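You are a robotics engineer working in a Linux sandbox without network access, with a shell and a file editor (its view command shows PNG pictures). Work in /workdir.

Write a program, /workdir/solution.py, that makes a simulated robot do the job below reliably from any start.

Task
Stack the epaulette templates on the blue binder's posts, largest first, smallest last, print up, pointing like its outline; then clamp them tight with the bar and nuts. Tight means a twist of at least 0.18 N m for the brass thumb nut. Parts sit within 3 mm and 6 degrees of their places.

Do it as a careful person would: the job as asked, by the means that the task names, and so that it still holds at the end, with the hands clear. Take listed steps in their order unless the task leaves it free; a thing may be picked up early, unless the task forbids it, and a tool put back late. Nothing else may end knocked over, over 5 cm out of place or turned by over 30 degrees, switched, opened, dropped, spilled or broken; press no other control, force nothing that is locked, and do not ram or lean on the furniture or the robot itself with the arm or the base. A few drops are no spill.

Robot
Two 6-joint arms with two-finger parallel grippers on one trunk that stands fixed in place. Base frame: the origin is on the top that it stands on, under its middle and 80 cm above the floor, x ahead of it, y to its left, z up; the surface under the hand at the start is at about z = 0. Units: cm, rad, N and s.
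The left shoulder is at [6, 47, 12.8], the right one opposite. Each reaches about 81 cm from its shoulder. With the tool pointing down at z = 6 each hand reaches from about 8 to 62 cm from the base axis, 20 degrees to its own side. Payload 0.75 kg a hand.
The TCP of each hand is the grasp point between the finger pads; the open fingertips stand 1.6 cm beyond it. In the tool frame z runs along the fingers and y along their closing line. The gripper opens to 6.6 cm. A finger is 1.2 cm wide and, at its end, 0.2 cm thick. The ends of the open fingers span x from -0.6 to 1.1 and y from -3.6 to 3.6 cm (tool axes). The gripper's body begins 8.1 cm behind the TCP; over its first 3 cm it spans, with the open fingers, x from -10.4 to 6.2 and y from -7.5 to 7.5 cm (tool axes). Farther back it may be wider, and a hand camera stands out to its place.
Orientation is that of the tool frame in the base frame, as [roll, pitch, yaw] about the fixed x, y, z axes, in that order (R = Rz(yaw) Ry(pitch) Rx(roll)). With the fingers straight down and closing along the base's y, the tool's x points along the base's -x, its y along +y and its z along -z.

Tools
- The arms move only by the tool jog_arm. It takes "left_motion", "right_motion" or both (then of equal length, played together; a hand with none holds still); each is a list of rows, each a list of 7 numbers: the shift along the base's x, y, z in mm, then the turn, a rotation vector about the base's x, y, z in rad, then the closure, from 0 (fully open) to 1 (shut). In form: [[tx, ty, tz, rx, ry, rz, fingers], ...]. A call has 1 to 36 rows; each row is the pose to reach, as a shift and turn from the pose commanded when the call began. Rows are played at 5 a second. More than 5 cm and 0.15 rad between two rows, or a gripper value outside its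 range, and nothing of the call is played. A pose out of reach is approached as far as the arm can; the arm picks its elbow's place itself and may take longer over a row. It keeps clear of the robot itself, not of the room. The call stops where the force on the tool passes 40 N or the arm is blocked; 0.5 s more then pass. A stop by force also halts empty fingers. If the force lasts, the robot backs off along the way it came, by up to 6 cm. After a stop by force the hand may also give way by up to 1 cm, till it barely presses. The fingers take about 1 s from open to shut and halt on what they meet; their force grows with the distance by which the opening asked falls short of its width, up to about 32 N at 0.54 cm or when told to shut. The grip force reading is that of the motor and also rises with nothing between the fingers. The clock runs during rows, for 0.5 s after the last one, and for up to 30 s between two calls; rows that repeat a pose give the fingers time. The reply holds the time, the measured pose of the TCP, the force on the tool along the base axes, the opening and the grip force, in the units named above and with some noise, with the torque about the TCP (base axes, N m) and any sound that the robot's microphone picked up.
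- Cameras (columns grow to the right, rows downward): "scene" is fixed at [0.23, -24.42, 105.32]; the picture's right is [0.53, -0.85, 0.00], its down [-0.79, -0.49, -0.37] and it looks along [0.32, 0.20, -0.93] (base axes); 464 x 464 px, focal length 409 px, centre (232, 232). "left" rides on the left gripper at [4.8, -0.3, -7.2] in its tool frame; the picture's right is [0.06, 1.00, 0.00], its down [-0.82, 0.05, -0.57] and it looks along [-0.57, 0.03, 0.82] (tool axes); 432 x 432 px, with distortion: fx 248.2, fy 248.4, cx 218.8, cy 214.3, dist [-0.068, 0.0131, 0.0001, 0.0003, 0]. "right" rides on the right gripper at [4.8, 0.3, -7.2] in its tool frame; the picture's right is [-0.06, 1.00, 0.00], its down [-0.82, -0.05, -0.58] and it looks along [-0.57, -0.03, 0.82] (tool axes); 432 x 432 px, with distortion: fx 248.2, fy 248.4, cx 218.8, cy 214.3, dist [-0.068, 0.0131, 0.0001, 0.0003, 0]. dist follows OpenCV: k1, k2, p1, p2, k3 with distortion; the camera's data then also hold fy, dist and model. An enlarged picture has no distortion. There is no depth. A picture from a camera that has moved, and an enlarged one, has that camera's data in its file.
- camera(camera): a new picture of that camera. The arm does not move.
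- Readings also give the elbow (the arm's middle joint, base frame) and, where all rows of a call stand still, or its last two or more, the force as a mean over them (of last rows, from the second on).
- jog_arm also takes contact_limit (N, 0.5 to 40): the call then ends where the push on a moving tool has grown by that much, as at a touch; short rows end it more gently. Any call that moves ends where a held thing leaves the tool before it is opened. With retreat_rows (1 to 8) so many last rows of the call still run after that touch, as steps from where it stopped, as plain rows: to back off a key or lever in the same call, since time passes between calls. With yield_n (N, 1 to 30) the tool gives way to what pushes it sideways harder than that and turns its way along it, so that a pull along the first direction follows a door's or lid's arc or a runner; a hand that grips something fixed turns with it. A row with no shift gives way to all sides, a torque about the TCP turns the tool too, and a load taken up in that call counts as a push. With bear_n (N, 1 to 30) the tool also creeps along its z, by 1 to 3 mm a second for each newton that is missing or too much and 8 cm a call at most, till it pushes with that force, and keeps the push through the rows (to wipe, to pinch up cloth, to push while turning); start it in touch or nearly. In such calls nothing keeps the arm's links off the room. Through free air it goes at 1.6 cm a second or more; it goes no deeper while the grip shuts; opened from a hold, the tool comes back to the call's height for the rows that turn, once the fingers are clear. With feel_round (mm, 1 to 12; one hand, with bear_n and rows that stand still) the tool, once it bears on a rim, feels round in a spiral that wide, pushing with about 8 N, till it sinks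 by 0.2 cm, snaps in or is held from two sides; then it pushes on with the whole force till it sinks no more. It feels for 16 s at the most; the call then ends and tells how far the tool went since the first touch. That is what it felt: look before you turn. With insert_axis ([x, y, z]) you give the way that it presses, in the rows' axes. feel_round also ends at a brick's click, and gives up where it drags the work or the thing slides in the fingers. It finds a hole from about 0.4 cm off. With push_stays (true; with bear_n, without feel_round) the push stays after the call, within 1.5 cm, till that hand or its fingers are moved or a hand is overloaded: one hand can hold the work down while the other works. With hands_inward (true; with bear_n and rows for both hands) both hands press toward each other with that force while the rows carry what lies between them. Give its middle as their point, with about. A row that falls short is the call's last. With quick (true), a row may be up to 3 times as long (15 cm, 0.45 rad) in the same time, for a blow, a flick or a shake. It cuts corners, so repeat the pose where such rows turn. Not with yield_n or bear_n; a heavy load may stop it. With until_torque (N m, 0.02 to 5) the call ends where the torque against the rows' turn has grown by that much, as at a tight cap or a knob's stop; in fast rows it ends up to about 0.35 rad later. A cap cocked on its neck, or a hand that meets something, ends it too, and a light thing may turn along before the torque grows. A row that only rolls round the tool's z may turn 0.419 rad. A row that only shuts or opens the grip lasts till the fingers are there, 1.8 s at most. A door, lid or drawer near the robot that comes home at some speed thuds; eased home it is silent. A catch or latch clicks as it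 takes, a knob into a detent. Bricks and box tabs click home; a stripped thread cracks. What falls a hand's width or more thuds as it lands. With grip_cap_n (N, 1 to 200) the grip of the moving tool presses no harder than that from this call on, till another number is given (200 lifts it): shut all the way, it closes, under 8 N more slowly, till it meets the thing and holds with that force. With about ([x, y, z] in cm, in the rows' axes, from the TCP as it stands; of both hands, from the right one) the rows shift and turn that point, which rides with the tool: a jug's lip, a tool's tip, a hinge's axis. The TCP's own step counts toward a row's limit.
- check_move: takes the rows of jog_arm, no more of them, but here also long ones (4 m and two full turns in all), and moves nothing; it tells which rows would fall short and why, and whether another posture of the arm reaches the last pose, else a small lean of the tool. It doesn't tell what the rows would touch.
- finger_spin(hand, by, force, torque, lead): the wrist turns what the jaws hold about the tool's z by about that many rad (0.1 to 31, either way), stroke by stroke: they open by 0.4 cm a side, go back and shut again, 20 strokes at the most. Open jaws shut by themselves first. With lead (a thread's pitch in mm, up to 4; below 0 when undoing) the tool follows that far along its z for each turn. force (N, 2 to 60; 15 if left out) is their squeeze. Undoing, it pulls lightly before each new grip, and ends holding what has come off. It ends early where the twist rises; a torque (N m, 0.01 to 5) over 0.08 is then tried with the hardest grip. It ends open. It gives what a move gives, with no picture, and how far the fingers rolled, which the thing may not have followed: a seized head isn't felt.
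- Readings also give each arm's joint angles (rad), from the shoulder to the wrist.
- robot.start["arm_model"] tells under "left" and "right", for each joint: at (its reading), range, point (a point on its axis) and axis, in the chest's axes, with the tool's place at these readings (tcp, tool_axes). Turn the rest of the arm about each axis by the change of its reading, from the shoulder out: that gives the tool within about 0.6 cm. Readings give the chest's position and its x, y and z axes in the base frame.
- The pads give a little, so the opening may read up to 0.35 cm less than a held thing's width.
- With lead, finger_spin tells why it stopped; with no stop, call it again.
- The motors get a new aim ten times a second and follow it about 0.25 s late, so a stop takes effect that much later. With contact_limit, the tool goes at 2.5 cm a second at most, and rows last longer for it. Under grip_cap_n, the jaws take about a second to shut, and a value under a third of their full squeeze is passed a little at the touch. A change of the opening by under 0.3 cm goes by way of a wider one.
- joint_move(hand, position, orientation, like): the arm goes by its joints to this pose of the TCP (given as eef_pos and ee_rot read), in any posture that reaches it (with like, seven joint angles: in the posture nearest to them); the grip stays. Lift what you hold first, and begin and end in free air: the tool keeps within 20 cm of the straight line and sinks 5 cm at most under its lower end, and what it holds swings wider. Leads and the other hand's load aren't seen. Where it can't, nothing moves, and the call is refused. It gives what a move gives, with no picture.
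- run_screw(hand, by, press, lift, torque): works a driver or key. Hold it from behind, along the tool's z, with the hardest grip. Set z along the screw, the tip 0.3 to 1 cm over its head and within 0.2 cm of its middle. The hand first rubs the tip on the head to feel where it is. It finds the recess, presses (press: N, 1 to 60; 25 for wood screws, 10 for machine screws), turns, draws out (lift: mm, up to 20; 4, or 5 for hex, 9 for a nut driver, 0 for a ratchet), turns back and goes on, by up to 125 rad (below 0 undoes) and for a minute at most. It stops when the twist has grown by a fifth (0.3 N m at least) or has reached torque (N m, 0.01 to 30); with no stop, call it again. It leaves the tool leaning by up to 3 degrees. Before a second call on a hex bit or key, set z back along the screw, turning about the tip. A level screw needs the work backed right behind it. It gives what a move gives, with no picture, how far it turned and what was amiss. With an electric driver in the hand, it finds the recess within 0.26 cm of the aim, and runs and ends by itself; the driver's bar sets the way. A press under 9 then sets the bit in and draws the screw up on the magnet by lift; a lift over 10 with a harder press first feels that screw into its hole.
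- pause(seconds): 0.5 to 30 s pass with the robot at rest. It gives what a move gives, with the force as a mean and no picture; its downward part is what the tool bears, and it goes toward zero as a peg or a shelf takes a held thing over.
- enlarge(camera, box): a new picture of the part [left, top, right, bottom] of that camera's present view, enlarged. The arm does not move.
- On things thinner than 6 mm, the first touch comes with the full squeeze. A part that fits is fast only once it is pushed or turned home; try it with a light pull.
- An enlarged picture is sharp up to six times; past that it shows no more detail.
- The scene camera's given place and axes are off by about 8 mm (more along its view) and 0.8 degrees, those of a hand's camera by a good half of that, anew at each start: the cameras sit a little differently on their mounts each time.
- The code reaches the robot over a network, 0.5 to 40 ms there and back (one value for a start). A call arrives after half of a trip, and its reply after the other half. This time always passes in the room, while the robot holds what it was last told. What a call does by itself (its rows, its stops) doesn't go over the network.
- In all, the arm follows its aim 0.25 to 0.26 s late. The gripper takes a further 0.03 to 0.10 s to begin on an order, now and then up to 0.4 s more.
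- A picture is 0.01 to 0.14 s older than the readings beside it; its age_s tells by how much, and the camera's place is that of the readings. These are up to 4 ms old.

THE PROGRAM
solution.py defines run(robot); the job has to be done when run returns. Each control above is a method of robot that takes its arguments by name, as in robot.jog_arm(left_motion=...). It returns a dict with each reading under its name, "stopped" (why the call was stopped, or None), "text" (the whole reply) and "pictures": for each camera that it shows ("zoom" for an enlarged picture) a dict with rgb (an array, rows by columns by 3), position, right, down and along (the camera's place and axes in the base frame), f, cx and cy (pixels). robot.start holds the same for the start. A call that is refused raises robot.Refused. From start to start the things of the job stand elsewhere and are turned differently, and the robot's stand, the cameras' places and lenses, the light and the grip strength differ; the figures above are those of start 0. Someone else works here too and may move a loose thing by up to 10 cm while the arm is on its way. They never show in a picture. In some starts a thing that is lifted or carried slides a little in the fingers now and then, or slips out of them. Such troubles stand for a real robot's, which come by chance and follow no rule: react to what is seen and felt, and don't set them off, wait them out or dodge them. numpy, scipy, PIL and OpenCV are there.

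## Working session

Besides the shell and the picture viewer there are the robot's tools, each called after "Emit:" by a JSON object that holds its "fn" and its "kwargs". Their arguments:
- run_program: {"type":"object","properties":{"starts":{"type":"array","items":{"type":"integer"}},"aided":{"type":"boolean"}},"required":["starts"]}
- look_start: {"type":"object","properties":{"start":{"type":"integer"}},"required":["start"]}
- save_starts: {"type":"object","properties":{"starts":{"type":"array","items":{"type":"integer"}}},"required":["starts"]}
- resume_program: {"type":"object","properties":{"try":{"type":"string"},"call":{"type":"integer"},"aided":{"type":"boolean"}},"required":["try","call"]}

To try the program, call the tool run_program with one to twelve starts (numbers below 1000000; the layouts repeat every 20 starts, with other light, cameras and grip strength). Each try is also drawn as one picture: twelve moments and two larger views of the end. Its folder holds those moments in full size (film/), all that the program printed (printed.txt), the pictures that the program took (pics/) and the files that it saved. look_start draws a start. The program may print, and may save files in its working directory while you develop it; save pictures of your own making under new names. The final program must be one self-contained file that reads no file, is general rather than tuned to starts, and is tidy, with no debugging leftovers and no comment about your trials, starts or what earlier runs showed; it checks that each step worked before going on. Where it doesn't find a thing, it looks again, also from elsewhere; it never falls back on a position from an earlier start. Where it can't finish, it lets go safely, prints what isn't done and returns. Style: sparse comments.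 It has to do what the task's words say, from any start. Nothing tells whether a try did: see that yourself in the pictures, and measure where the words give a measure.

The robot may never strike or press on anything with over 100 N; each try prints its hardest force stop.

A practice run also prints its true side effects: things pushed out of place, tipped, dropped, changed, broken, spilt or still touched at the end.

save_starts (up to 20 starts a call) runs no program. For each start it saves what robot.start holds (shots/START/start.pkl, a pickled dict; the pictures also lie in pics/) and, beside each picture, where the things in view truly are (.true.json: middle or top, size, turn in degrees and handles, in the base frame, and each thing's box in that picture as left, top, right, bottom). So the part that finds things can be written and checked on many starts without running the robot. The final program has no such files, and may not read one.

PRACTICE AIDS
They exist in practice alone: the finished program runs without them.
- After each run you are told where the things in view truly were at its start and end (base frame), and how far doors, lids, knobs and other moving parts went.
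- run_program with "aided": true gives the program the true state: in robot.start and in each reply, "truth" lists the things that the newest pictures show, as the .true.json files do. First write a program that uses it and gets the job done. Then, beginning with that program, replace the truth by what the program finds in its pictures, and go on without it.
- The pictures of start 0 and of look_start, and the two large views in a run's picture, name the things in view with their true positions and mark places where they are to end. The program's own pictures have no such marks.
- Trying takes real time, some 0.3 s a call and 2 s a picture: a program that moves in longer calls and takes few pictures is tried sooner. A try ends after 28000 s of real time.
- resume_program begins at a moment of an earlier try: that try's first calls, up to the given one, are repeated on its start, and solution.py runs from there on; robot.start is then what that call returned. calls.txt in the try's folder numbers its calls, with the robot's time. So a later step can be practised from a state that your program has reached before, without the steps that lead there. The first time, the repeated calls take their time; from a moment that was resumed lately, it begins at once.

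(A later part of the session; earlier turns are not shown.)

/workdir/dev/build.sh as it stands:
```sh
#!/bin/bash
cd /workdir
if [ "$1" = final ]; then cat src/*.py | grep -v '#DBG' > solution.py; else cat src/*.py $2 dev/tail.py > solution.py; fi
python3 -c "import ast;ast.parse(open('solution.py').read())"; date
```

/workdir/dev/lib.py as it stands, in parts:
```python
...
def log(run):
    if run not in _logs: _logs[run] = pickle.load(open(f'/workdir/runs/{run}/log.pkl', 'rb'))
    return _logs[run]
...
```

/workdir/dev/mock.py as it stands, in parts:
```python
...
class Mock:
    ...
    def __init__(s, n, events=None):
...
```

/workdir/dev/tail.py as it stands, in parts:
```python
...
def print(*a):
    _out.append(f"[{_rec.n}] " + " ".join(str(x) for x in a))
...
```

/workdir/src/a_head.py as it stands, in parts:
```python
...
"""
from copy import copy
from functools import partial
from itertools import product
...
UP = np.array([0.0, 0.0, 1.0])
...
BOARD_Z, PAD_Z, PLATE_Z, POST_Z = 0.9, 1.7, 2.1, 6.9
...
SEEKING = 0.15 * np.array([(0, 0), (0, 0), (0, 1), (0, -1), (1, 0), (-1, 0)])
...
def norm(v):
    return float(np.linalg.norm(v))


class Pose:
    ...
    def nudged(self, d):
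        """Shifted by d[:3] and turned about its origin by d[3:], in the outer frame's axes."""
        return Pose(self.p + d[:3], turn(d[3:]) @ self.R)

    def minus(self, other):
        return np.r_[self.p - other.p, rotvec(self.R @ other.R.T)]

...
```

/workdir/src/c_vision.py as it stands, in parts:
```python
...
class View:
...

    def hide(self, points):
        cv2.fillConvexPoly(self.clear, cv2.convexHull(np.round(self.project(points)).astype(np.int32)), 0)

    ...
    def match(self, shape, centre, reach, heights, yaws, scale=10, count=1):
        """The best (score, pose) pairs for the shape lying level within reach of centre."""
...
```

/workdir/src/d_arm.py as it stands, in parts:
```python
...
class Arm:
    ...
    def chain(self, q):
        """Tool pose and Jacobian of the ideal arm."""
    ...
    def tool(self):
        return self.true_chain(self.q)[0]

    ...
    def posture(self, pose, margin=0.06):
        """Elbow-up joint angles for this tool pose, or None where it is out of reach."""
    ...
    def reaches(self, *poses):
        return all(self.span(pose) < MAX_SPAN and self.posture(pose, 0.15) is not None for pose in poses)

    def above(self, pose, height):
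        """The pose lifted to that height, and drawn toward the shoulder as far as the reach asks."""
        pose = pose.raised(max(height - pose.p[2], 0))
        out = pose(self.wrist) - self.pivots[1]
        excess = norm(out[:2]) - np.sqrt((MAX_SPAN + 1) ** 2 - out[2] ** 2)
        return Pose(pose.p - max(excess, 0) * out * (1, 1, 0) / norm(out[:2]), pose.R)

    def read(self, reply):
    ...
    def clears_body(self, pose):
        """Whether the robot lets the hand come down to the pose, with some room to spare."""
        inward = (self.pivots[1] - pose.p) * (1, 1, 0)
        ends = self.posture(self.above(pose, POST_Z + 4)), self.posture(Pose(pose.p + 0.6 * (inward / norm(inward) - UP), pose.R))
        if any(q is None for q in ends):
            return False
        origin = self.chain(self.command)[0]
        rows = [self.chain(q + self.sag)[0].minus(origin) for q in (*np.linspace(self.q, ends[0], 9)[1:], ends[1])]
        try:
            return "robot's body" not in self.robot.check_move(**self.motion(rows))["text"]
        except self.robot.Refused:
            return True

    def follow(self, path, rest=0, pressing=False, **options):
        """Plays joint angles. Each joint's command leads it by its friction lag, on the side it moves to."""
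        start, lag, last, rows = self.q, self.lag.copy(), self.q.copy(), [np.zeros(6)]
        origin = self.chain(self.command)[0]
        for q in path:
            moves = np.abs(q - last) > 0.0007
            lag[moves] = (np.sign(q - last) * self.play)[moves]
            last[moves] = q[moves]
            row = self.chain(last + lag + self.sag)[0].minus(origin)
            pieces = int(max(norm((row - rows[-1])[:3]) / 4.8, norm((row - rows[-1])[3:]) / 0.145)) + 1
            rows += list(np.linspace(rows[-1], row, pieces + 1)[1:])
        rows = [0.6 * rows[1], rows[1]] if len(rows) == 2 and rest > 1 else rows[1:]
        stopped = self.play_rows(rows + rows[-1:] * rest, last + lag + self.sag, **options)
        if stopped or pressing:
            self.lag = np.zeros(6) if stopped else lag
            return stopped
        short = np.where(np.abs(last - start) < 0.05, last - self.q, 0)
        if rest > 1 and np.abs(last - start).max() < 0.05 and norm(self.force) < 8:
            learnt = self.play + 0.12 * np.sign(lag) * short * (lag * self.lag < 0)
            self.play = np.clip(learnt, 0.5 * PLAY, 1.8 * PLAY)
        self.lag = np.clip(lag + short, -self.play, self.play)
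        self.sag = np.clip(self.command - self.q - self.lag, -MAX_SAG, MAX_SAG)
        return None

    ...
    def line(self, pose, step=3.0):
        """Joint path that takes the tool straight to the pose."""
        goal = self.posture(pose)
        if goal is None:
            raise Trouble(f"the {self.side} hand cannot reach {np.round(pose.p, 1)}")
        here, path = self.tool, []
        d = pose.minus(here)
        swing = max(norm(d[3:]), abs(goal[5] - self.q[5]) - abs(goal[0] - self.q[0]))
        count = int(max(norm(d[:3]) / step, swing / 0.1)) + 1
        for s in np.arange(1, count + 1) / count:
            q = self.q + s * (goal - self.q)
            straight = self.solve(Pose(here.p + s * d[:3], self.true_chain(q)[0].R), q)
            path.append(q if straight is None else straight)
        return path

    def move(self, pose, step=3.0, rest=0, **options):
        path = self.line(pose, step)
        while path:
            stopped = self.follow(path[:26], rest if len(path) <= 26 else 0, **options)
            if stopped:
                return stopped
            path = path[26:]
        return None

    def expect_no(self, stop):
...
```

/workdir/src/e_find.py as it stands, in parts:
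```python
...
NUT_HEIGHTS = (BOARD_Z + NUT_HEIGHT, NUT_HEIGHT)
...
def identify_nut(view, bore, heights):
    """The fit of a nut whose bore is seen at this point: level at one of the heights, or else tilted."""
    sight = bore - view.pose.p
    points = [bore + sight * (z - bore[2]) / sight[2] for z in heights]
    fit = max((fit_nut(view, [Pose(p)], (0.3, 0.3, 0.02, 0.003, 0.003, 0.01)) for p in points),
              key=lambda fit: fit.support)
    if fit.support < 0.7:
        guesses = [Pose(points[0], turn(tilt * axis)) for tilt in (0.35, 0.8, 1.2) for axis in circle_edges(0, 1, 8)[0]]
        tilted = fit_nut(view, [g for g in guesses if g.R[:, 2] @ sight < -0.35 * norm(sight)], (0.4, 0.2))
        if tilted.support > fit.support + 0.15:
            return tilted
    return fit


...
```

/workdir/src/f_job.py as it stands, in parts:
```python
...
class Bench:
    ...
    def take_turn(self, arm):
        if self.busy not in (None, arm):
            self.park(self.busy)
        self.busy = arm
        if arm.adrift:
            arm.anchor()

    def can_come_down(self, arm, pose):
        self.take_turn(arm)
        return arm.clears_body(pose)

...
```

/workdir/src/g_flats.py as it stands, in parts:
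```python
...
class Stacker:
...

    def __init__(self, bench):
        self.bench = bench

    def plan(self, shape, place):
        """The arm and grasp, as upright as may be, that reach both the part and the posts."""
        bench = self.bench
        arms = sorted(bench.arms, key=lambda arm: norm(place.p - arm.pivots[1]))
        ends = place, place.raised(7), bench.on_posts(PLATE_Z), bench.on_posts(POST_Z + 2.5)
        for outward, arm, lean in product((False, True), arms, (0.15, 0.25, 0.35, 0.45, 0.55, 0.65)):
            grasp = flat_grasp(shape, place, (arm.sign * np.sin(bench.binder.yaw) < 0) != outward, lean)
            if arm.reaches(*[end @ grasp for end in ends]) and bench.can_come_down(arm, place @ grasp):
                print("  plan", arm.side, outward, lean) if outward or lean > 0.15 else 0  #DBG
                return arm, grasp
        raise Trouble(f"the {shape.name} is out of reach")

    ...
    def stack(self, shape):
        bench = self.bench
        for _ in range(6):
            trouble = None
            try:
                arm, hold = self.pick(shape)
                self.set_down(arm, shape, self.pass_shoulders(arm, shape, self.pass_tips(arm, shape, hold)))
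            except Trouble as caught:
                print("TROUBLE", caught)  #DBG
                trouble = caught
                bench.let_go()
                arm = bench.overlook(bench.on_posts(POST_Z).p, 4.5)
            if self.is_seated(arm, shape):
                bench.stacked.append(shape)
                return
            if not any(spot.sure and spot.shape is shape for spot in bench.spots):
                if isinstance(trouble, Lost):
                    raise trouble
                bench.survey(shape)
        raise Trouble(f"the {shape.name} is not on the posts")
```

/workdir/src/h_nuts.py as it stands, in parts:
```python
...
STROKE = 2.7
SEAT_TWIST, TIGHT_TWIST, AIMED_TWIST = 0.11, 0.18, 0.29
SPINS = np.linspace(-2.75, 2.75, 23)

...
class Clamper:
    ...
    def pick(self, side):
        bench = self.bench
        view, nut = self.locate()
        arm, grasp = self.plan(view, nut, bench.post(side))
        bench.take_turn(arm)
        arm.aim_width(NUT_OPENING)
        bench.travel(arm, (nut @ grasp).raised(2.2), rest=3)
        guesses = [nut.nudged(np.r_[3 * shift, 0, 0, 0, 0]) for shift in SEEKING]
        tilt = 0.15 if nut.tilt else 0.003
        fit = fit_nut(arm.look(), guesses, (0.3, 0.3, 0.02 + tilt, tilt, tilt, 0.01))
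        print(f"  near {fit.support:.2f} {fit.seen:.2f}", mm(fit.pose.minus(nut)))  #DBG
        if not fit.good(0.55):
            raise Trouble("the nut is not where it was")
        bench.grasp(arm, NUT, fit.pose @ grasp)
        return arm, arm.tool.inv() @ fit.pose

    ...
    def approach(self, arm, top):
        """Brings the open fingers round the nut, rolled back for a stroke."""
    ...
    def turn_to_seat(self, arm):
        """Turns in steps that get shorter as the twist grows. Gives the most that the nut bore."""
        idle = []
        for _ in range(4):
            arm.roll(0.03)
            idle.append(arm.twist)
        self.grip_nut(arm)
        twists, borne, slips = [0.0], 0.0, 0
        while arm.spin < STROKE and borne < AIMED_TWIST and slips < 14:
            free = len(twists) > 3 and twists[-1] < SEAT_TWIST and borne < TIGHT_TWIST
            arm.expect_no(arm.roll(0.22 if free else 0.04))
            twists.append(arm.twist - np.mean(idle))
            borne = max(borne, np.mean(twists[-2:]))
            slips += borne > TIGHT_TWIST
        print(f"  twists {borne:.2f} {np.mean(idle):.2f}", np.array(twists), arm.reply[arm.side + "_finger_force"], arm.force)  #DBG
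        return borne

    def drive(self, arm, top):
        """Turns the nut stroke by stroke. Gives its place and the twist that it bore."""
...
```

```bash
cd /workdir && sed -n '/stack the template L/,+14p' runs/018_start9/out.txt; cat dev/lib.py; python3 - <<'E'
import pickle
L=pickle.load(open('/workdir/runs/018_start9/log.pkl','rb'))
for e in L:
    if e['kind']=='call' and 130<=e['n']<=146:
        r=e['reply']
        print(e['n'],e['name'],len(e['args'].get('left_motion',[])), r.get('left_eef_pos'), r.get('left_ee_rot'), r.get('left_joint angles'), r['text'][:330].replace('\n',' | ') if e['name']=='check_move' or 'reach' in r['text'] else '')
E
```

```text
[126] == stack the template L 169.6
[135]   plan left True 0.25
[139]   sight template L 1.00 1.00 [18.39 35.91  2.16] [-89.5   0.4]
[144] TROUBLE the left arm was short of its aim
[148]   binder left 0.90 0.97 [ 0.1 -0.2  0.2 -0.3 -0.3 -0. ]
[148]   placed 0.41 1.00 beneath 1.00 [-0.2  0.9  0.1  0.   0.  -0.1]
[153]   noted template L [18.63 36.16  2.47] -90 2 False
[165]   plan left True 0.25
[168]   sight template L 0.99 1.00 [18.43 35.9   2.2 ] [-89.5   0.5]
[173] TROUBLE the left arm was short of its aim
[177]   binder left 0.91 0.96 [-0.2  0.3  0.2 -0.2 -0.3  0. ]
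[177]   placed 0.41 1.00 beneath 1.00 [-0.2 -0.9  0.  -0.  -0.  -0.1]
[181]   noted template L [18.63 36.17  2.48] -90 2 False
[193]   plan left True 0.25
[196]   sight template L 1.00 1.00 [18.42 35.9   2.2 ] [-89.5   0.5]
[294] Stopped: the template L is not on the posts. Not done: stack the template L, stack the template M, stack the template S, stack the clamp bar, put on the first nut, put on the second nut, tighten the first nut, tighten the second nut, check that the first nut is still tight.
import glob, pickle, json, sys, time
for _f in sorted(glob.glob('/workdir/src/*.py')):
    exec(compile(open(_f).read(), _f, 'exec'))
np.set_printoptions(precision=2, suppress=True, linewidth=170)
def OFFSET(): return np.zeros(6)
def mm(d): return (d * np.repeat([10, 57.3], 3)).round(1)
def truth(s):
    return json.load(open(f'/workdir/shots/{s}/pics/000_scene.true.json'))['things']
_logs = {}
def log(run):
    if run not in _logs: _logs[run] = pickle.load(open(f'/workdir/runs/{run}/log.pkl', 'rb'))
    return _logs[run]
def logged_view(run, n, hide=True):
    L = log(run); c = [e for e in L if e['kind'] == 'call' and e['n'] == n][0]; pic = list(c['reply']['pictures'].values())[0]
    vs = [e for e in L if e['kind'] == 'view' and e['n'] == n]
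    if not vs: return View(pic)
    v = View(pic, Pose(*vs[0]['pose'])); v.tool = Pose(*vs[0]['tool']); v.width = vs[0]['width']
    if hide: v.hide_fingers(v.tool, v.width)
    return v
def face(view, pose, hx=7.5, hy=3.2, s=60):
    x, y = np.meshgrid(np.arange(-hx, hx, 1 / s), np.arange(hy, -hy, -1 / s))
    uv = view.project(pose(np.dstack([x, y, 0 * x]))).astype(np.float32)
    return cv2.remap(view.rgb, uv[..., 0], uv[..., 1], cv2.INTER_CUBIC).clip(0, 255).astype(np.uint8)[..., ::-1].copy()
def joint_history(run, side):
    class R: start = [e for e in log(run) if e['kind'] == 'start'][0]['reply']
    a = Arm(R, side); cmd = a.chain(a.q)[0]; qc = a.q.copy(); out = []
    for e in log(run):
        if e['kind'] == 'call' and side + '_motion' in e['args']:
            rows = np.array(e['args'][side + '_motion']); q0 = a.q.copy(); qc0 = qc.copy(); Q = []
            for r in rows:
                qc = a.solve(cmd.nudged(np.r_[r[:3] / 10, r[3:6]]), qc, a.chain); Q.append(qc)
            cmd = cmd.nudged(np.r_[r[:3] / 10, r[3:6]]); a.read(e['reply'])
            out.append(dict(n=e['n'], q0=q0, q=a.q.copy(), c0=qc0, c=qc.copy(), C=np.array(Q), J=a.chain(a.q)[1], f=a.force))
            if e['reply']['stopped']: cmd = a.chain(a.q)[0]; qc = a.q.copy()
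    return out
def scatter(x, y, title='', size=(260, 240), c=None):
    im = np.full((size[1], size[0], 3), 255, np.uint8); x = np.asarray(x, float); y = np.asarray(y, float)
    x0, x1, y0, y1 = x.min(), x.max() + 1e-9, y.min(), y.max() + 1e-9
    X = lambda v: int(8 + (v - x0) / (x1 - x0) * (size[0] - 16)); Y = lambda v: int(size[1] - 14 - (v - y0) / (y1 - y0) * (size[1] - 34))
    cv2.line(im, (X(0), 0), (X(0), size[1]), (200, 200, 200)); cv2.line(im, (0, Y(0)), (size[0], Y(0)), (200, 200, 200))
    for i, (a, b) in enumerate(zip(x, y)):
        t = 0 if c is None else (c[i] - min(c)) / (max(c) - min(c) + 1e-9); cv2.circle(im, (X(a), Y(b)), 2, (int(255 * (1 - t)), 0, int(255 * t)), -1)
    cv2.putText(im, f'{title} y {y0:.1f}..{y1:.1f}', (2, 12), 0, .42, (0, 0, 0)); cv2.putText(im, f'x {x0:.1f}..{x1:.1f}', (2, size[1] - 2), 0, .4, (0, 0, 0)); cv2.rectangle(im, (0, 0), size, (0, 0, 0)); return im
def overlay(view, items, zoom=2):
    im = cv2.resize(view.rgb.clip(0, 255).astype(np.uint8)[..., ::-1], None, fx=zoom, fy=zoom, interpolation=cv2.INTER_CUBIC)
    for (shape, pose), c in zip(items, [(0, 0, 255), (0, 200, 0), (255, 0, 0), (255, 0, 255)] * 9):
        for u, v in (view.project(pose(shape.points)) + .5) * zoom - .5: cv2.circle(im, (int(round(u)), int(round(v))), 1, c, -1)
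    return im
130 check_move 9 None None None left hand would fall short: row 9 (row 9: the arm would meet the robot's body; short by 5.1 cm and 0.017 rad; no clear posture reaches the last pose from here)
131 check_move 9 None None None left hand would fall short: row 9 (row 9: the arm would meet the robot's body; short by 5.6 cm and 0.017 rad; no clear posture reaches the last pose from here)
132 check_move 9 None None None left hand would fall short: row 9 (row 9: the arm would meet the robot's body; short by 5.9 cm and 0.017 rad; no clear posture reaches the last pose from here)
133 check_move 9 None None None left hand would fall short: row 9 (row 9: the arm would meet the robot's body; short by 6.3 cm and 0.017 rad; no clear posture reaches the last pose from here)
134 check_move 9 None None None left hand would fall short: row 9 (row 9: the arm would meet the robot's body; short by 1.1 cm and 0.0 rad; no clear posture reaches the last pose from here; it does with the tool turned by [0.0, 0.262, 0.035] rad about the base axes)
135 check_move 9 None None None every row is in reach
136 jog_arm 26 [20.06, 36.85, 12.13] [3.095, -0.167, 2.138] [0.728, -0.456, 0.0, 2.386, -0.093, 1.363, -0.253] 
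137 jog_arm 6 [18.26, 35.55, 10.67] [-3.101, -0.225, 1.534] [0.89, -0.419, 0.0, 2.421, -0.12, 1.339, -0.674] 
138 jog_arm 5 [18.16, 35.45, 9.7] [-3.105, -0.224, 1.534] [0.899, -0.403, 0.0, 2.443, -0.122, 1.299, -0.661] 
139 camera 0 None None None 
140 check_move 9 None None None left hand would fall short: row 8, 9 (row 8: joint 6 at its end (1 is at the shoulder); short by 0.3 cm and 0.89 rad; no clear posture reaches the last pose from here; it does with the tool turned by [0.367, 0.367, -0.07] rad about the base axes)
141 jog_arm 1 [18.15, 35.39, 10.71] [-3.107, -0.223, 1.536] [0.902, -0.422, 0.0, 2.419, -0.12, 1.339, -0.661] 
142 jog_arm 26 [18.15, 36.09, 11.02] [-3.096, -0.112, -2.199] [0.593, -0.639, 0.0, 2.534, 0.122, 1.206, 1.496] 
143 jog_arm 6 [18.25, 36.41, 10.98] [-3.138, -0.19, -1.584] [0.506, -0.693, 0.0, 2.573, 0.182, 1.175, 2.0] 
144 jog_arm 6 [18.18, 36.45, 6.5] [3.126, -0.181, -1.581] [0.508, -0.588, 0.0, 2.679, 0.201, 0.986, 1.96] t: 193.7 | left_eef_pos: [18.18, 36.45, 6.5] | left_ee_rot: [3.126, -0.181, -1.581] | left_force: [0.1, 0.2, 1.0] | left_torque: [0.04, 0.0, 0.02] | left_width: 5.77 | left_finger_force: 0.1 | left_joint angles: [0.508, -0.588, 0.0, 2.679, 0.201, 0.986, 1.96] | left_elbow: [-4.21, 52.71, 41.09] | left hand out of reach, approached as far as the a
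145 jog_arm 2 [17.96, 36.44, 11.38] [3.119, -0.186, -1.592] [0.501, -0.688, 0.0, 2.555, 0.188, 1.213, 1.988] 
146 joint_move 0 [18.02, 36.45, 11.54] [3.121, -0.185, -1.588] [0.501, -0.689, 0.0, 2.55, 0.187, 1.216, 1.993] 
```

```bash
cd /workdir && sed -n '/stack the template L/,+14p' runs/018_start10/out.txt; echo; grep -n -B12 -A12 TROUBLE runs/018_start18/out.txt | cut -c1-170 | sed -n 1,100p
```

```text
[130] == stack the template L 178.6
[139]   plan left True 0.25
[143]   sight template L 1.00 1.00 [18.48 35.83  2.06] [-90.6   0.6]
[151]   plan left True 0.25
[153]   sight template L 0.99 0.88 [18.45 35.86  2.07] [-90.6   0.3]
[154]     trim [ 0.6  0.2 -0.8  1.3  0.9 -0.1] [-0.7 -0.1  1.4]
[155]     trim [ 0.1  0.1 -0.5  1.6  1.2  0.4] [-0.4  0.3  0.9]
[155]   at grasp [ 0.1  0.1 -0.5  1.6  1.2  0.4] [-0.4  0.3  0.9]
[156]   width 4.2 4.247058823529411 24.8
[160]   held 1.00 0.79 [-0.7  0.1  0.3  0.4  0.3  0.4]
[161]     trim [-0.3 -0.5  2.  -0.1 -0.9 -0.1] [ 1.3 -3.4 -0.4]
[162]     trim [-1.2  0.4 -1.6 -0.3 -0.9 -0.2] [ 1.2 -2.4  0.8]
[163]     trim [-1.8  0.8 -0.2 -0.1 -0.7 -0.1] [-0.1  0.1 -1.7]
[164]   gap 0.0 [ 1.6 -1.6  0.6 -0.5 -1.4 -0.4] [0.4 1.6 1.7]
[165]   gap -0.5 [ 1.4 -1.4  5.1 -0.2 -1.2 -0.4] [-0.5  1.6  6.8]

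50-[64]   placed 0.99 1.00 beneath 0.00 [-1.2  0.8 -0.2 -0.1  0.1 -1.1]
51-[64] == stack the template 2XL 100.6
52-[66]   plan right False 0.45
53-[69]   sight template 2XL 1.00 1.00 [ 23.11 -12.82   2.02] [-90.9   0.5]
54-[70]   plan right False 0.45
55-[72]   sight template 2XL 1.00 1.00 [ 23.14 -12.88   1.99] [-91.    0.2]
56-[73]     trim [-1.  -0.3  1.8 -0.9  0.7  0.4] [ 0.6 -0.6  0.1]
57-[74]     trim [-1.3 -1.3 -0.5 -1.4  0.9  0.3] [ 0.5 -0.4  0.8]
58-[75]     trim [-0.8 -1.1 -1.6 -1.5  0.7  0.3] [-0.9 -1.5  0.4]
59-[76]     trim [-1.2  2.1  0.4 -0.4  0.9  0.6] [-0.6  0.9  1.7]
60-[76]   at grasp [-1.2  2.1  0.4 -0.4  0.9  0.6] [-0.6  0.9  1.7]
61-[77]   width 4.78 4.852631578947369 24.5
62:[78] TROUBLE the right arm was stopped in row 4 (right hand): the held thing left the tool; the commanded pose is now the measured one
63-[83]   binder left 0.87 1.00 [-0.  -0.3  0.9 -0.2 -0.6 -0.2]
64-[83]   placed 0.49 1.00 beneath 1.00 [-0.5 -1.3  0.2 -0.1  0.  -1. ]
65-[89]   noted template 2XL [ 23.11 -12.1    1.87] -89 0 False
66-[94]   plan right False 0.45
67-[97]   sight template 2XL 1.00 1.00 [ 23.05 -12.43   2.04] [-89.8   0.3]
68-[98]   plan right False 0.45
69-[100]   sight template 2XL 1.00 1.00 [ 23.08 -12.47   1.99] [-89.8   0.4]
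70-[101]     trim [ 0.1 -2.6 -2.2 -1.3  0.5  0.1] [-0.4 -1.4  0.5]
71-[102]     trim [-1.2  1.  -1.  -0.2  0.7  0.1] [-0.9 -0.7  0.9]
72-[103]     trim [ 0.6 -0.  -2.2 -0.8  0.5  0. ] [ 0.7 -0.6  0.4]
73-[104]     trim [ 2.4  3.2  2.7  0.6 -0.4 -0.1] [ 1.7  1.8 -0.7]
74-[105]     trim [-0.1  0.3  0.9 -0.7 -0.4 -0.3] [ 1.2  0.5 -0.6]
--
327-[375]   held 1.00 0.80 [-0.  -0.   0.1  0.  -0.   0. ]
328-[376]     trim [ 0.7  1.6  1.1  0.6  2.2 -0.9] [ 0.2 -1.5 -2.3]
329-[377]     trim [-0.3 -0.4  0.8  0.8  2.4 -1.7] [-0.4 -1.4 -1.5]
330-[378]     trim [ 1.5 -0.   2.4  1.1  1.8 -2. ] [ 0.2 -1.3 -0.8]
331-[379]   gap 0.0 [-0.4  1.5 -0.2  1.7  3.8 -2.5] [-0.1  0.  -0.8]
332-[380]   gap -0.5 [-0.6 -0.6  1.1  1.8  5.  -4. ] [ 0.7 -1.9 -1.2]
333-[381]   gap -1.0 [ 0.5 -1.5  3.8  1.6  4.8 -3.9] [-4.8  5.   4.7]
334-[382]   held 0.73 0.80 [ 0.2 -0.1  0.5 -0.  -0.  -0. ]
335-[382]   nut on post [ 0.21 -0.21 -0.64]
336-[385]     on post 0.86 1.00 [ 0.   -0.13 -0.29]
337-[385]   capped [ 0.   -0.13  0.31]
338-[385] == tighten the first nut 522.1
339:[385] TROUBLE a move of the left arm was refused: the rows must be a list of 1 to 36 entries
340-[389]   binder left 0.90 1.00 [ 0.8  0.  -0.4 -0.1 -0.4  0. ]
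341-[393]     on post 0.94 1.00 [-0.06  0.01  0.03]
342-[395]     on post 0.94 1.00 [-0.01 -0.05  0.06]
343-[398]     trim [-1.6 -0.6 -1.  -0.   0.3 -0.4] [-0.3 -0.2  0.3]
344-[399]     trim [ 1.2 -1.9  0.9 -0.2 -0.4  0.1] [-0.8  1.  -1.3]
345-[400]     trim [-0.6 -0.2 -0.8 -0.1  0.   0.2] [ 1.8 -2.   0.2]
346-[401]   centre [-0.03  0.01  0.46] [-0.01 -0.01 -0.08] 0.3
347-[403]   stroke 2.69 twist 0.05 [ 0.7 -1.4 -0.3] [0.   0.06 0.36] False
348-[405]     on post 0.83 1.00 [0.04 0.01 0.01]
349-[407]     on post 0.69 1.00 [-0.05 -0.04  0.03]
350-[407]   centre [-0.07  0.04  0.36] [-0.03  0.04  0.01] 0.2
351-[409]   stroke 2.69 twist 0.07 [-0.1 -0.5 -0.4] [-0.    0.02  0.46] False
--
410-[600]     on post 0.95 1.00 [-0.    0.01 -0.12]
411-[602]     on post 0.84 1.00 [-0.03  0.07 -0.21]
412-[602]   centre [-0.17  0.11 -0.37] [ 0.06 -0.03 -0.06] 0.3
413-[617]   twists 0.30 0.02 [0.   0.04 0.08 0.09 0.15 0.13 0.11 0.07 0.26 0.29 0.31] 25.6 [-1.5 -1.7  0.4]
414-[617]   stroke -1.84 twist 0.33 [-1.5 -1.7  0.4] [ 0.01 -0.01  0.91] False
415-[619] == check that the first nut is still tight 780.2
416-[625]     on post 0.92 1.00 [-0.1   0.08 -0.14]
417-[627]     on post 0.95 1.00 [-0.12  0.05 -0.03]
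418-[630]     trim [-1.1  1.1 -1.5  0.1  0.2  0.2] [-1.5  1.1 -0.2]
419-[631]     trim [ 0.3  0.7 -1.6  0.1 -0.  -0.2] [-2.1  1.4  0.1]
420-[632]     trim [ 0.4 -0.6  1.3 -0.   0.1  0.3] [ 0.3 -0.1 -1.2]
421-[633]   centre [-0.12  0.07 -0.28] [ 0.06 -0.03  0.15] 0.1
422:[653] TROUBLE the left arm was stopped in row 1 (left hand): the held thing left the tool; the commanded pose is now the measured one
423-[657]   binder left 0.70 0.96 [-0.6  1.6 -0.6 -0.1  0.1 -0.4]
424-[662]     on post 0.98 1.00 [-0.06  0.4  -0.04]
425-[664]     on post 0.97 1.00 [-0.06  0.4  -0.08]
426-[667]     trim [ 0.   1.1 -0.8  0.3 -0.1 -0.1] [-0.5 -0.5  1. ]
427-[668]     trim [-0.3  0.3 -0.6 -0.1  0.1  0.2] [-1.3  1.7 -0.2]
428-[669]   centre [-0.06  0.4  -0.26] [-0.    0.04 -0.05] 0.1
429-[677]   twists 0.32 -0.02 [0.   0.25 0.29 0.36] 25.3 [-0.5 -2.1  0. ]
430-[677]   stroke -2.54 twist 0.34 [-0.5 -2.1  0. ] [0.01 0.01 0.81] False
```

```bash
cd /workdir && python3 - <<'E'
import pickle,glob,re,collections
C=collections.Counter()
for d in sorted(glob.glob('runs/018*')):
    L=pickle.load(open(d+'/log.pkl','rb'))
    for e in L:
        if e['kind']=='call' and e['name']=='check_move':
            t=e['reply']['text']
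            C[re.sub(r'[\d.]+','#',t)[:110]]+=1
for k,v in C.most_common(): print(v,k)
L=pickle.load(open('runs/018_start18/log.pkl','rb'))
for e in L:
    if e['kind']=='call' and 633<=e['n']<=655:
        r=e['reply']; print(e['n'],e['name'],r.get('left_eef_pos'),r.get('left_torque'),r.get('left_force'),r.get('left_width'),r.get('left_finger_force'),r.get('left_joint angles',[0])[-1])
E
```

```text
128 every row is in reach
53 left hand would fall short: row # (row #: the arm would meet the robot's body; short by # cm and # rad; no cle
7 left hand would fall short: row #, # (row #: joint # at its end (# is at the shoulder); short by # cm and # ra
2 left hand would fall short: row #, #, #, #, #, # (row #: the arm would meet the robot's body; short by # cm an
1 left hand would fall short: row #, #, #, #, # (row #: the arm would meet the robot's body; short by # cm and #
1 left hand would fall short: row #, #, #, # (row #: joint # at its end (# is at the shoulder); short by # cm an
633 jog_arm [34.59, 12.49, 7.75] [0.02, -0.02, -0.02] [0.0, 0.3, -0.8] 4.13 0.0 2.77
634 jog_arm [34.54, 12.45, 7.75] [0.0, 0.02, 0.02] [1.2, 0.2, -0.1] 4.13 0.1 2.745
635 jog_arm [34.55, 12.52, 7.74] [-0.02, -0.04, 0.0] [-0.6, 1.0, -0.3] 4.13 0.1 2.719
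636 jog_arm [34.49, 12.49, 7.77] [-0.01, -0.04, 0.04] [-0.9, 1.4, -0.9] 4.13 0.1 2.686
637 jog_arm [34.65, 12.45, 7.78] [-0.01, 0.04, 0.01] [1.1, 0.4, 0.3] 4.13 0.0 2.662
638 jog_arm [34.57, 12.38, 7.76] [0.03, 0.07, 0.01] [-0.5, -0.1, 1.1] 2.63 24.6 2.655
639 jog_arm [34.57, 12.38, 7.76] [-0.01, 0.0, 0.22] [-0.4, 0.6, 0.8] 2.63 24.8 2.627
640 jog_arm [34.57, 12.38, 7.77] [-0.03, -0.01, 0.29] [-1.1, -0.7, 0.3] 2.63 24.4 2.59
641 jog_arm [34.56, 12.37, 7.77] [0.01, -0.06, 0.29] [-1.1, -0.3, -0.1] 2.63 24.6 2.552
642 jog_arm [34.54, 12.32, 7.78] [-0.01, -0.05, 0.3] [-0.3, -0.9, -0.3] 2.64 25.0 2.513
643 jog_arm [34.53, 12.27, 7.78] [-0.02, -0.06, 0.25] [-0.7, -1.9, -1.1] 2.65 25.1 2.471
644 jog_arm [34.52, 12.24, 7.76] [-0.04, -0.06, 0.22] [1.8, -2.5, 0.2] 2.67 25.1 2.428
645 jog_arm [34.49, 12.19, 7.77] [-0.1, -0.11, 0.06] [1.3, -1.7, -0.6] 2.63 25.2 2.382
646 jog_arm [34.45, 12.14, 7.81] [-0.09, -0.09, 0.1] [1.8, -3.8, -1.0] 2.6 25.4 2.342
647 jog_arm [34.42, 12.09, 7.81] [-0.1, -0.08, 0.1] [0.3, -1.8, -0.1] 2.57 25.2 2.3
648 jog_arm [34.4, 12.03, 7.78] [-0.09, -0.1, 0.19] [-1.4, -1.7, -0.1] 2.56 24.4 2.262
649 jog_arm [34.38, 11.99, 7.79] [-0.08, -0.09, 0.16] [-0.4, -2.9, -0.3] 2.55 24.4 2.222
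650 jog_arm [34.36, 11.97, 7.8] [-0.1, -0.08, 0.2] [0.0, -3.4, 0.4] 2.55 25.0 2.178
651 jog_arm [34.33, 11.93, 7.8] [-0.1, -0.09, 0.17] [0.3, -3.9, 0.3] 2.54 25.2 2.138
652 jog_arm [33.66, 11.61, 7.87] [-0.02, 0.04, 0.06] [-2.9, -2.4, 1.9] 0.0 13.2 2.094
653 jog_arm [33.7, 11.59, 7.87] [0.03, 0.05, -0.02] [0.8, -0.7, 0.2] 0.0 12.8 2.093
654 jog_arm [33.54, 11.65, 11.37] [0.01, -0.03, -0.04] [-0.7, 0.3, -2.0] 0.0 13.0 2.098
655 joint_move [33.59, 11.56, 11.5] [0.05, 0.02, -0.02] [-0.4, -0.2, 0.1] 0.0 12.5 2.1
```

View /workdir/runs/018_start18/film.png

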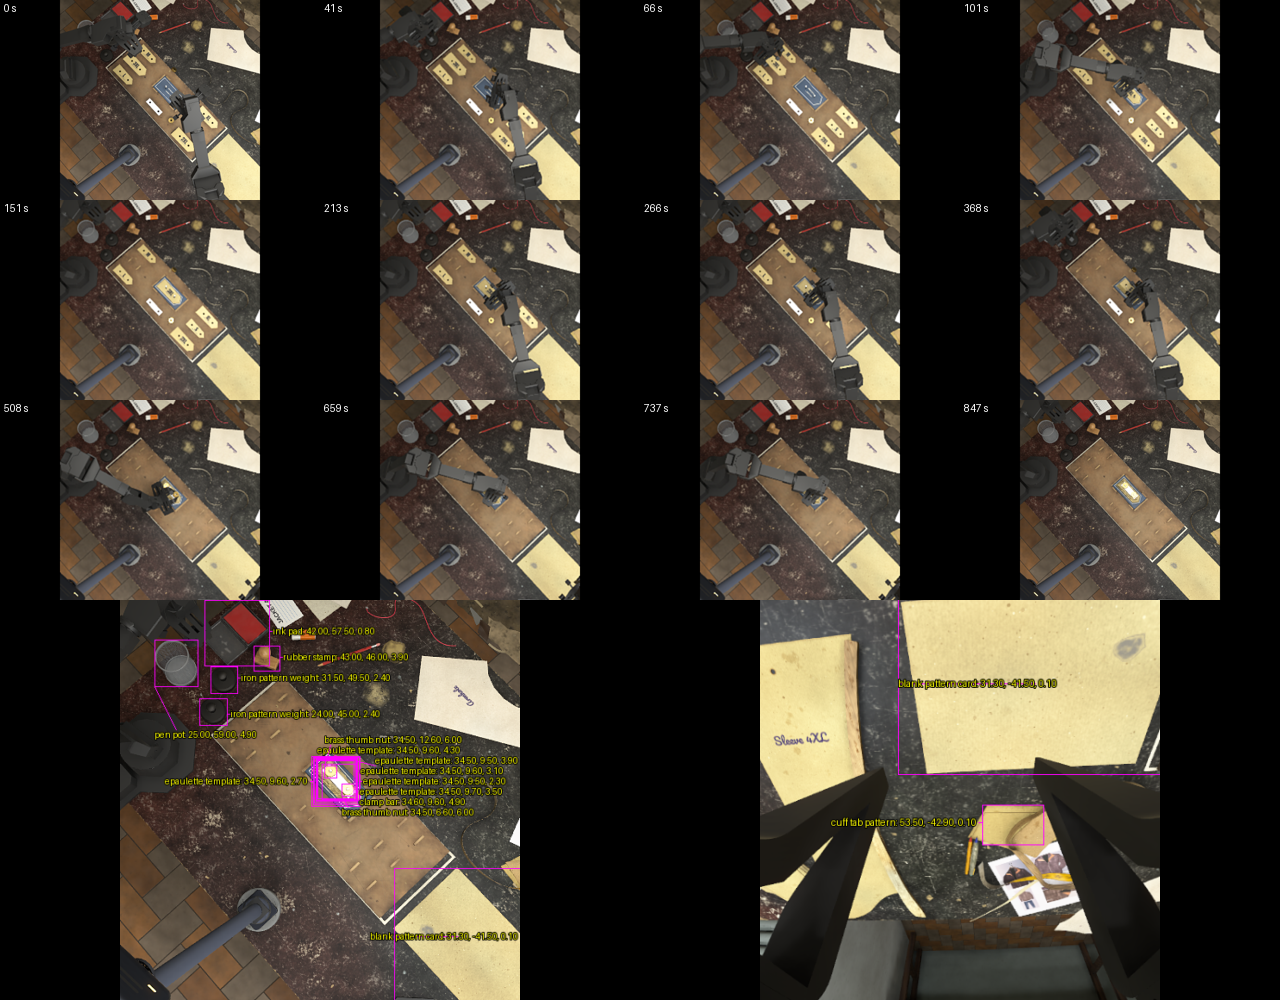

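```bash
cd /workdir && cat > dev/drift.py <<'E'
import pickle,glob,re,sys,numpy as np
np.set_printoptions(precision=2,suppress=True,linewidth=200)
for d in sorted(glob.glob(f'/workdir/runs/{sys.argv[1]}*')):
    L={e['n']:e for e in pickle.load(open(d+'/log.pkl','rb')) if e['kind']=='call'}
    for l in open(d+'/out.txt'):
        m=re.match(r'\[(\d+)\]   twists (\S+)',l)
        if not m: continue
        n=int(m.group(1)); side=[k for k in L[n]['args'] if k.endswith('_motion')][0][:-7]
        k=n
        while 'grip_cap_n' not in L[k]['args']: k-=1
        P=np.array([L[i]['reply'][side+'_eef_pos'] for i in range(k,n+1)])
        dr=np.linalg.norm(P-P[0],axis=1)*10
        if float(m.group(2))>.15: print(d[-8:],m.group(2),'drift',' '.join(f'{x:.1f}' for x in dr[-14:]),'| w',' '.join(f"{L[i]['reply'][side+'_width']:.2f}"[1:] for i in range(max(k,n-7),n+1)))
        else: print(d[-8:],m.group(2),'max',dr.max().round(1),end=' ;')
E
python3 dev/drift.py 018
```

```text
_start10 0.05 max 0.8 ;_start10 0.08 max 3.5 ;_start10 0.29 drift 0.4 0.5 0.5 0.7 1.0 1.4 1.5 1.4 1.4 1.5 1.5 1.7 1.8 2.2 | w .62 .62 .62 .62 .62 .62 .62 .62
_start10 0.05 max 1.1 ;_start10 0.06 max 1.0 ;_start10 0.26 drift 0.1 0.1 0.1 0.1 0.2 0.4 0.4 0.4 0.8 1.3 1.3 1.3 1.3 1.3 | w .69 .66 .62 .62 .62 .62 .62 .62
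_start10 0.37 drift 0.0 0.3 0.7 0.4 0.8 1.0 | w .69 .69 .66 .66 .62 .62
_start11 0.11 max 2.3 ;_start11 0.30 drift 0.0 0.1 0.1 0.1 0.1 0.3 0.1 0.1 0.2 0.2 0.2 0.2 0.2 | w .67 .65 .62 .62 .62 .62 .62 .62
_start11 0.06 max 2.9 ;_start11 0.05 max 1.0 ;_start11 0.30 drift 0.0 0.1 0.1 0.1 0.1 0.1 | w .67 .67 .67 .67 .67 .67
_start11 0.30 drift 0.0 0.1 0.2 0.3 | w .62 .62 .62 .62
_start14 0.07 max 1.1 ;_start14 0.05 max 1.0 ;_start14 0.32 drift 0.0 0.0 0.1 0.1 0.1 0.1 0.5 0.4 0.4 0.4 | w .68 .68 .66 .64 .64 .62 .60 .62
_start14 0.07 max 1.3 ;_start14 0.07 max 1.2 ;_start14 0.32 drift 0.0 0.1 0.1 0.0 0.2 0.3 0.3 0.4 | w .62 .60 .60 .60 .62 .60 .60 .60
_start14 0.29 drift 0.0 0.1 0.0 | w .62 .62 .62
_start18 0.08 max 0.6 ;_start18 0.30 drift 0.0 0.4 0.4 0.2 0.1 0.1 0.1 0.1 0.1 0.3 | w .67 .64 .63 .63 .63 .64 .64 .64
_start18 0.06 max 1.2 ;_start18 0.04 max 0.9 ;_start18 0.30 drift 0.0 0.1 0.1 0.1 0.4 0.2 0.2 0.4 0.3 0.2 0.2 | w .70 .70 .70 .69 .68 .64 .63 .64
_start18 0.32 drift 0.0 0.1 0.2 0.1 | w .63 .63 .63 .64
8_start2 0.07 max 0.9 ;8_start2 0.05 max 1.0 ;8_start2 0.29 drift 0.0 0.1 0.1 0.1 0.5 0.6 1.5 1.6 1.7 | w .68 .68 .68 .68 .68 .62 .60 .62
8_start2 0.06 max 1.4 ;8_start2 0.08 max 2.2 ;8_start2 0.32 drift 0.0 0.0 0.0 0.1 1.1 0.4 0.3 0.2 0.4 | w .68 .68 .68 .66 .62 .62 .62 .62
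8_start2 0.30 drift 0.0 0.4 0.2 0.5 0.4 0.4 0.5 | w .64 .64 .62 .60 .60 .60 .62
8_start5 0.05 max 1.4 ;8_start5 0.06 max 2.1 ;8_start5 0.33 drift 0.0 0.3 0.5 0.5 0.3 0.2 0.2 0.2 0.3 0.3 0.5 0.6 | w .61 .61 .61 .61 .61 .61 .61 .64
8_start5 0.04 max 1.4 ;8_start5 0.06 max 2.6 ;8_start5 0.29 drift 0.0 0.0 0.0 0.0 0.1 0.2 0.2 0.2 0.2 0.2 | w .67 .67 .67 .67 .64 .61 .61 .61
8_start5 0.33 drift 0.0 0.2 0.2 | w .64 .64 .64
8_start7 0.09 max 1.6 ;8_start7 0.09 max 1.1 ;8_start7 0.30 drift 0.0 0.0 0.1 0.1 0.1 0.1 0.2 0.2 0.2 | w .67 .67 .67 .67 .67 .67 .67 .67
8_start7 0.07 max 1.0 ;8_start7 0.05 max 2.4 ;8_start7 0.30 drift 0.0 0.1 0.1 0.2 0.5 1.0 1.2 1.5 1.5 1.5 1.6 | w .68 .68 .68 .68 .68 .68 .68 .68
8_start7 0.37 drift 0.0 0.2 0.4 0.3 0.3 0.2 | w .68 .68 .66 .62 .62 .62
```

```bash
cd /workdir && python3 - <<'E'
import re
def sub(f,a,b):
    s=open(f).read(); assert s.count(a)==1,(f,a,s.count(a)); open(f,'w').write(s.replace(a,b))
f='src/d_arm.py'
sub(f,'''        inward = (self.pivots[1] - pose.p) * (1, 1, 0)
        ends = self.posture(self.above(pose, POST_Z + 4)), self.posture(Pose(pose.p + 0.6 * (inward / norm(inward) - UP), pose.R))
        if any(q is None for q in ends):
            return False
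        origin = self.chain(self.command)[0]
        rows = [self.chain(q + self.sag)[0].minus(origin) for q in (*np.linspace(self.q, ends[0], 9)[1:], ends[1])]
        try:
''','''        inward = (self.pivots[1] - pose.p) * (1, 1, 0)
        high = self.posture(self.above(pose, POST_Z + 4))
        low = self.posture(Pose(pose.p + 0.6 * (inward / norm(inward) - UP), pose.R))
        if high is None or low is None:
            return False
        origin = self.chain(self.command)[0]
        rows = [self.chain(q + self.sag)[0].minus(origin) for q in (*np.linspace(self.q, high, 13)[1:], low)]
        for before, row in zip(rows, rows[1:]):
            if norm((row - before)[3:]) > np.pi:
                row[3:] *= 1 - 2 * np.pi / norm(row[3:])  # The same turn, counted on past half a circle.
        try:
''')
sub(f,'''        for q in path:
            moves = np.abs(q - last) > 0.0007
''','''        for done, q in enumerate(path):
            if len(rows) > 28 or norm(rows[-1][3:]) > 2.6:
                return self.follow(path[:done], **options) or self.follow(path[done:], rest, pressing, **options)
            moves = np.abs(q - last) > 0.0007
''')
sub(f,'''        swing = max(norm(d[3:]), abs(goal[5] - self.q[5]) - abs(goal[0] - self.q[0]))
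''','''        turns = [self.chain(q)[0] for q in np.linspace(self.q, goal, 5)]
        swing = sum(norm(b.minus(a)[3:]) for a, b in zip(turns, turns[1:]))
''')
sub(f,'''        path = self.line(pose, step)
        while path:
            stopped = self.follow(path[:26], rest if len(path) <= 26 else 0, **options)
            if stopped:
                return stopped
            path = path[26:]
        return None
''','''        return self.follow(self.line(pose, step), rest, **options)
''')
f='src/g_flats.py'
sub(f,'''    def __init__(self, bench):
        self.bench = bench

    def plan(self, shape, place):
        """The arm and grasp, as upright as may be, that reach both the part and the posts."""
''','''    def __init__(self, bench):
        self.bench, self.way, self.failures = bench, None, Counter()

    def plan(self, shape, place):
        """The arm and grasp, as upright as may be, that reach both the part and the posts."""
''')
sub(f,'''            if arm.reaches(*[end @ grasp for end in ends]) and bench.can_come_down(arm, place @ grasp):
''','''            self.way = shape, arm, outward, lean
            if (self.failures[self.way] < 2 and arm.reaches(*[end @ grasp for end in ends])
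                    and bench.can_come_down(arm, place @ grasp)):
''')
sub(f,'''                trouble = caught
''','''                trouble = caught
                self.failures[self.way] += 1
''')
sub('src/a_head.py','from copy import copy\n','from collections import Counter\nfrom copy import copy\n')
f='src/h_nuts.py'
sub(f,'''SEAT_TWIST, TIGHT_TWIST, AIMED_TWIST = 0.11, 0.18, 0.29
''','''SEAT_TWIST, TIGHT_TWIST, SURE_TWIST, AIMED_TWIST = 0.11, 0.18, 0.235, 0.29
''')
sub(f,'''        twists, borne, slips = [0.0], 0.0, 0
        while arm.spin < STROKE and borne < AIMED_TWIST and slips < 14:
''','''        twists, borne, spare, place = [0.0], 0.0, 14, arm.tool.p
        while arm.spin < STROKE and borne < AIMED_TWIST and spare > 0:
''')
sub(f,'''            slips += borne > TIGHT_TWIST
''','''            if borne < TIGHT_TWIST:
                place = arm.tool.p
            else:
                # Pads that slip round a tight nut work their way off it and drag the board along.
                spare -= 5 if borne > SURE_TWIST or norm(arm.tool.p - place) > 0.15 else 1
''')
sub(f,'''        for _ in range(6):
            try:
                bench.take_turn(arm)
                top, borne = self.drive(arm, self.approach(arm, top))
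                if borne > TIGHT_TWIST + 0.05:
                    return
''','''        for enough in np.linspace(SURE_TWIST, TIGHT_TWIST + 0.01, 6):
            try:
                bench.take_turn(arm)
                top, borne = self.drive(arm, self.approach(arm, top))
                if borne > enough:
                    return
''')
E
dev/build.sh && time python3 dev/mock.py 9 | tail -5; grep -B6 -A8 "not where" runs/018_start10/out.txt runs/018_start5/out.txt | cut -c18-170
```

```text
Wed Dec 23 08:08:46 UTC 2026
  centre [-0.    0.01 -0.22] [-0.01 -0.   -0.  ] 0.0
  twists 0.38 0.00 [0.   0.36 0.4 ] 32.0 [0. 0. 0.]
  stroke -2.50 twist 0.40 [0. 0. 0.] [-0.   -0.    0.81] False
      mock: dropped nut1 [29.5 17.   6.7]
done 494.1999999999872 25.536309480667114 ['template 3XL', 'template 2XL', 'template XL', 'template L', 'template M', 'template S', 'clamp bar'] [array([29.5, 11. ,  6.7]), array([29.5, 17. ,  6.7])]
out.txt-[314]     on post 0.91 1.00 [ 0.02 -0.04 -0.21]
out.txt-[314]   capped [ 0.02 -0.04  0.39]
out.txt-[314] == put on the second nut 401.9
out.txt-[316]   nut 0.88 1.00 [22.44 25.04  2.3 ] 0
out.txt-[317]   plan left 0.0 0.08
out.txt-[320]   near 0.17 1.00 [-0.4 -2.2  0.  -0.  -0.   0. ]
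out.txt:[320] TROUBLE the nut is not where it was
out.txt-[324]   noted thumb nut [18.38 30.78  2.3 ] -0 0 False
out.txt-[328]   noted thumb nut [ 62.3  -28.45   2.28] -12 52 False
out.txt-[330]   nut 0.78 1.00 [18.65 30.59  2.3 ] 0
out.txt-[331]   plan left 0.0 0.07
out.txt-[334]   near 0.98 1.00 [ 0.   0.4 -0.2  0.1  0.   0. ]
out.txt-[335]     trim [-0.2  0.1  0.2  0.1 -0.  -0.2] [-0.8  0.2  0.2]
out.txt-[336]     trim [ 0.4 -0.3  0.6  0.5  0.1  0.1] [0.2 0.2 1.5]
out.txt-[336]   at grasp [ 0.4 -0.3  0.6  0.5  0.1  0.1] [0.2 0.2 1.5]

ut.txt-[314]     on post 0.89 1.00 [ 0.    0.04 -0.27]
ut.txt-[314]   capped [0.   0.04 0.33]
ut.txt-[314] == put on the second nut 402.6
ut.txt-[316]   nut 0.73 1.00 [37.73 22.28  1.4 ] 0
ut.txt-[317]   plan left 0.0 0.09
ut.txt-[320]   near 0.50 1.00 [-0.5 -5.1  0.  -0.   0.  -0. ]
ut.txt:[320] TROUBLE the nut is not where it was
ut.txt-[324]   noted thumb nut [37.75 22.29  2.3 ] -0 0 False
ut.txt-[330]   nut 0.73 1.00 [37.73 22.22  2.3 ] 0
ut.txt-[331]   plan left 0.0 0.08
ut.txt-[335]   near 0.97 1.00 [-0.2  0.4 -0.1  0.   0.   0. ]
ut.txt-[336]     trim [-0.4  0.1  0.2  1.   0.9 -0.3] [0.3 0.8 0.7]
ut.txt-[337]     trim [-0.6  0.3 -1.4  0.7  0.6  0.3] [-0.6 -0.1  1.4]
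ut.txt-[338]     trim [-0.9  0.1 -1.8  0.7  0.6 -0.1] [1.2 0.1 0.5]
ut.txt-[339]     trim [ 0.4  0.2 -1.9  0.7  0.2 -0.4] [-0.2 -0.2  0.3]
real	0m26.002s
user	0m25.995s
sys	0m0.149s
```

```bash
cd /workdir && python3 - <<'E'
def sub(f,a,b):
    s=open(f).read(); assert s.count(a)==1,(f,a,s.count(a)); open(f,'w').write(s.replace(a,b))
sub('src/h_nuts.py','''        guesses = [nut.nudged(np.r_[3 * shift, 0, 0, 0, 0]) for shift in SEEKING]
''','''        guesses = [nut.nudged(np.r_[3 * shift, 0, 0, 0, 0]) for shift in SEEKING]
        guesses += [Pose(view.slid_to(nut.p, z), nut.R) for z in NUT_HEIGHTS]
''')
sub('src/c_vision.py','''    def hide(self, points):
''','''    def slid_to(self, point, z):
        """The point at height z that the camera sees in the same direction."""
        sight = point - self.pose.p
        return point + sight * (z - point[2]) / sight[2]

    def hide(self, points):
''')
sub('src/e_find.py','''    sight = bore - view.pose.p
    points = [bore + sight * (z - bore[2]) / sight[2] for z in heights]
''','''    sight, points = bore - view.pose.p, [view.slid_to(bore, z) for z in heights]
''')
E
dev/build.sh && python3 dev/mock.py 5 | tail -1
```

```text
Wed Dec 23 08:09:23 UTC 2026
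done 532.6999999999902 26.826830863952637 ['template 3XL', 'template 2XL', 'template XL', 'template L', 'template M', 'template S', 'clamp bar'] [array([34.5,  6. ,  6.7]), array([34.5, 12. ,  6.7])]
```

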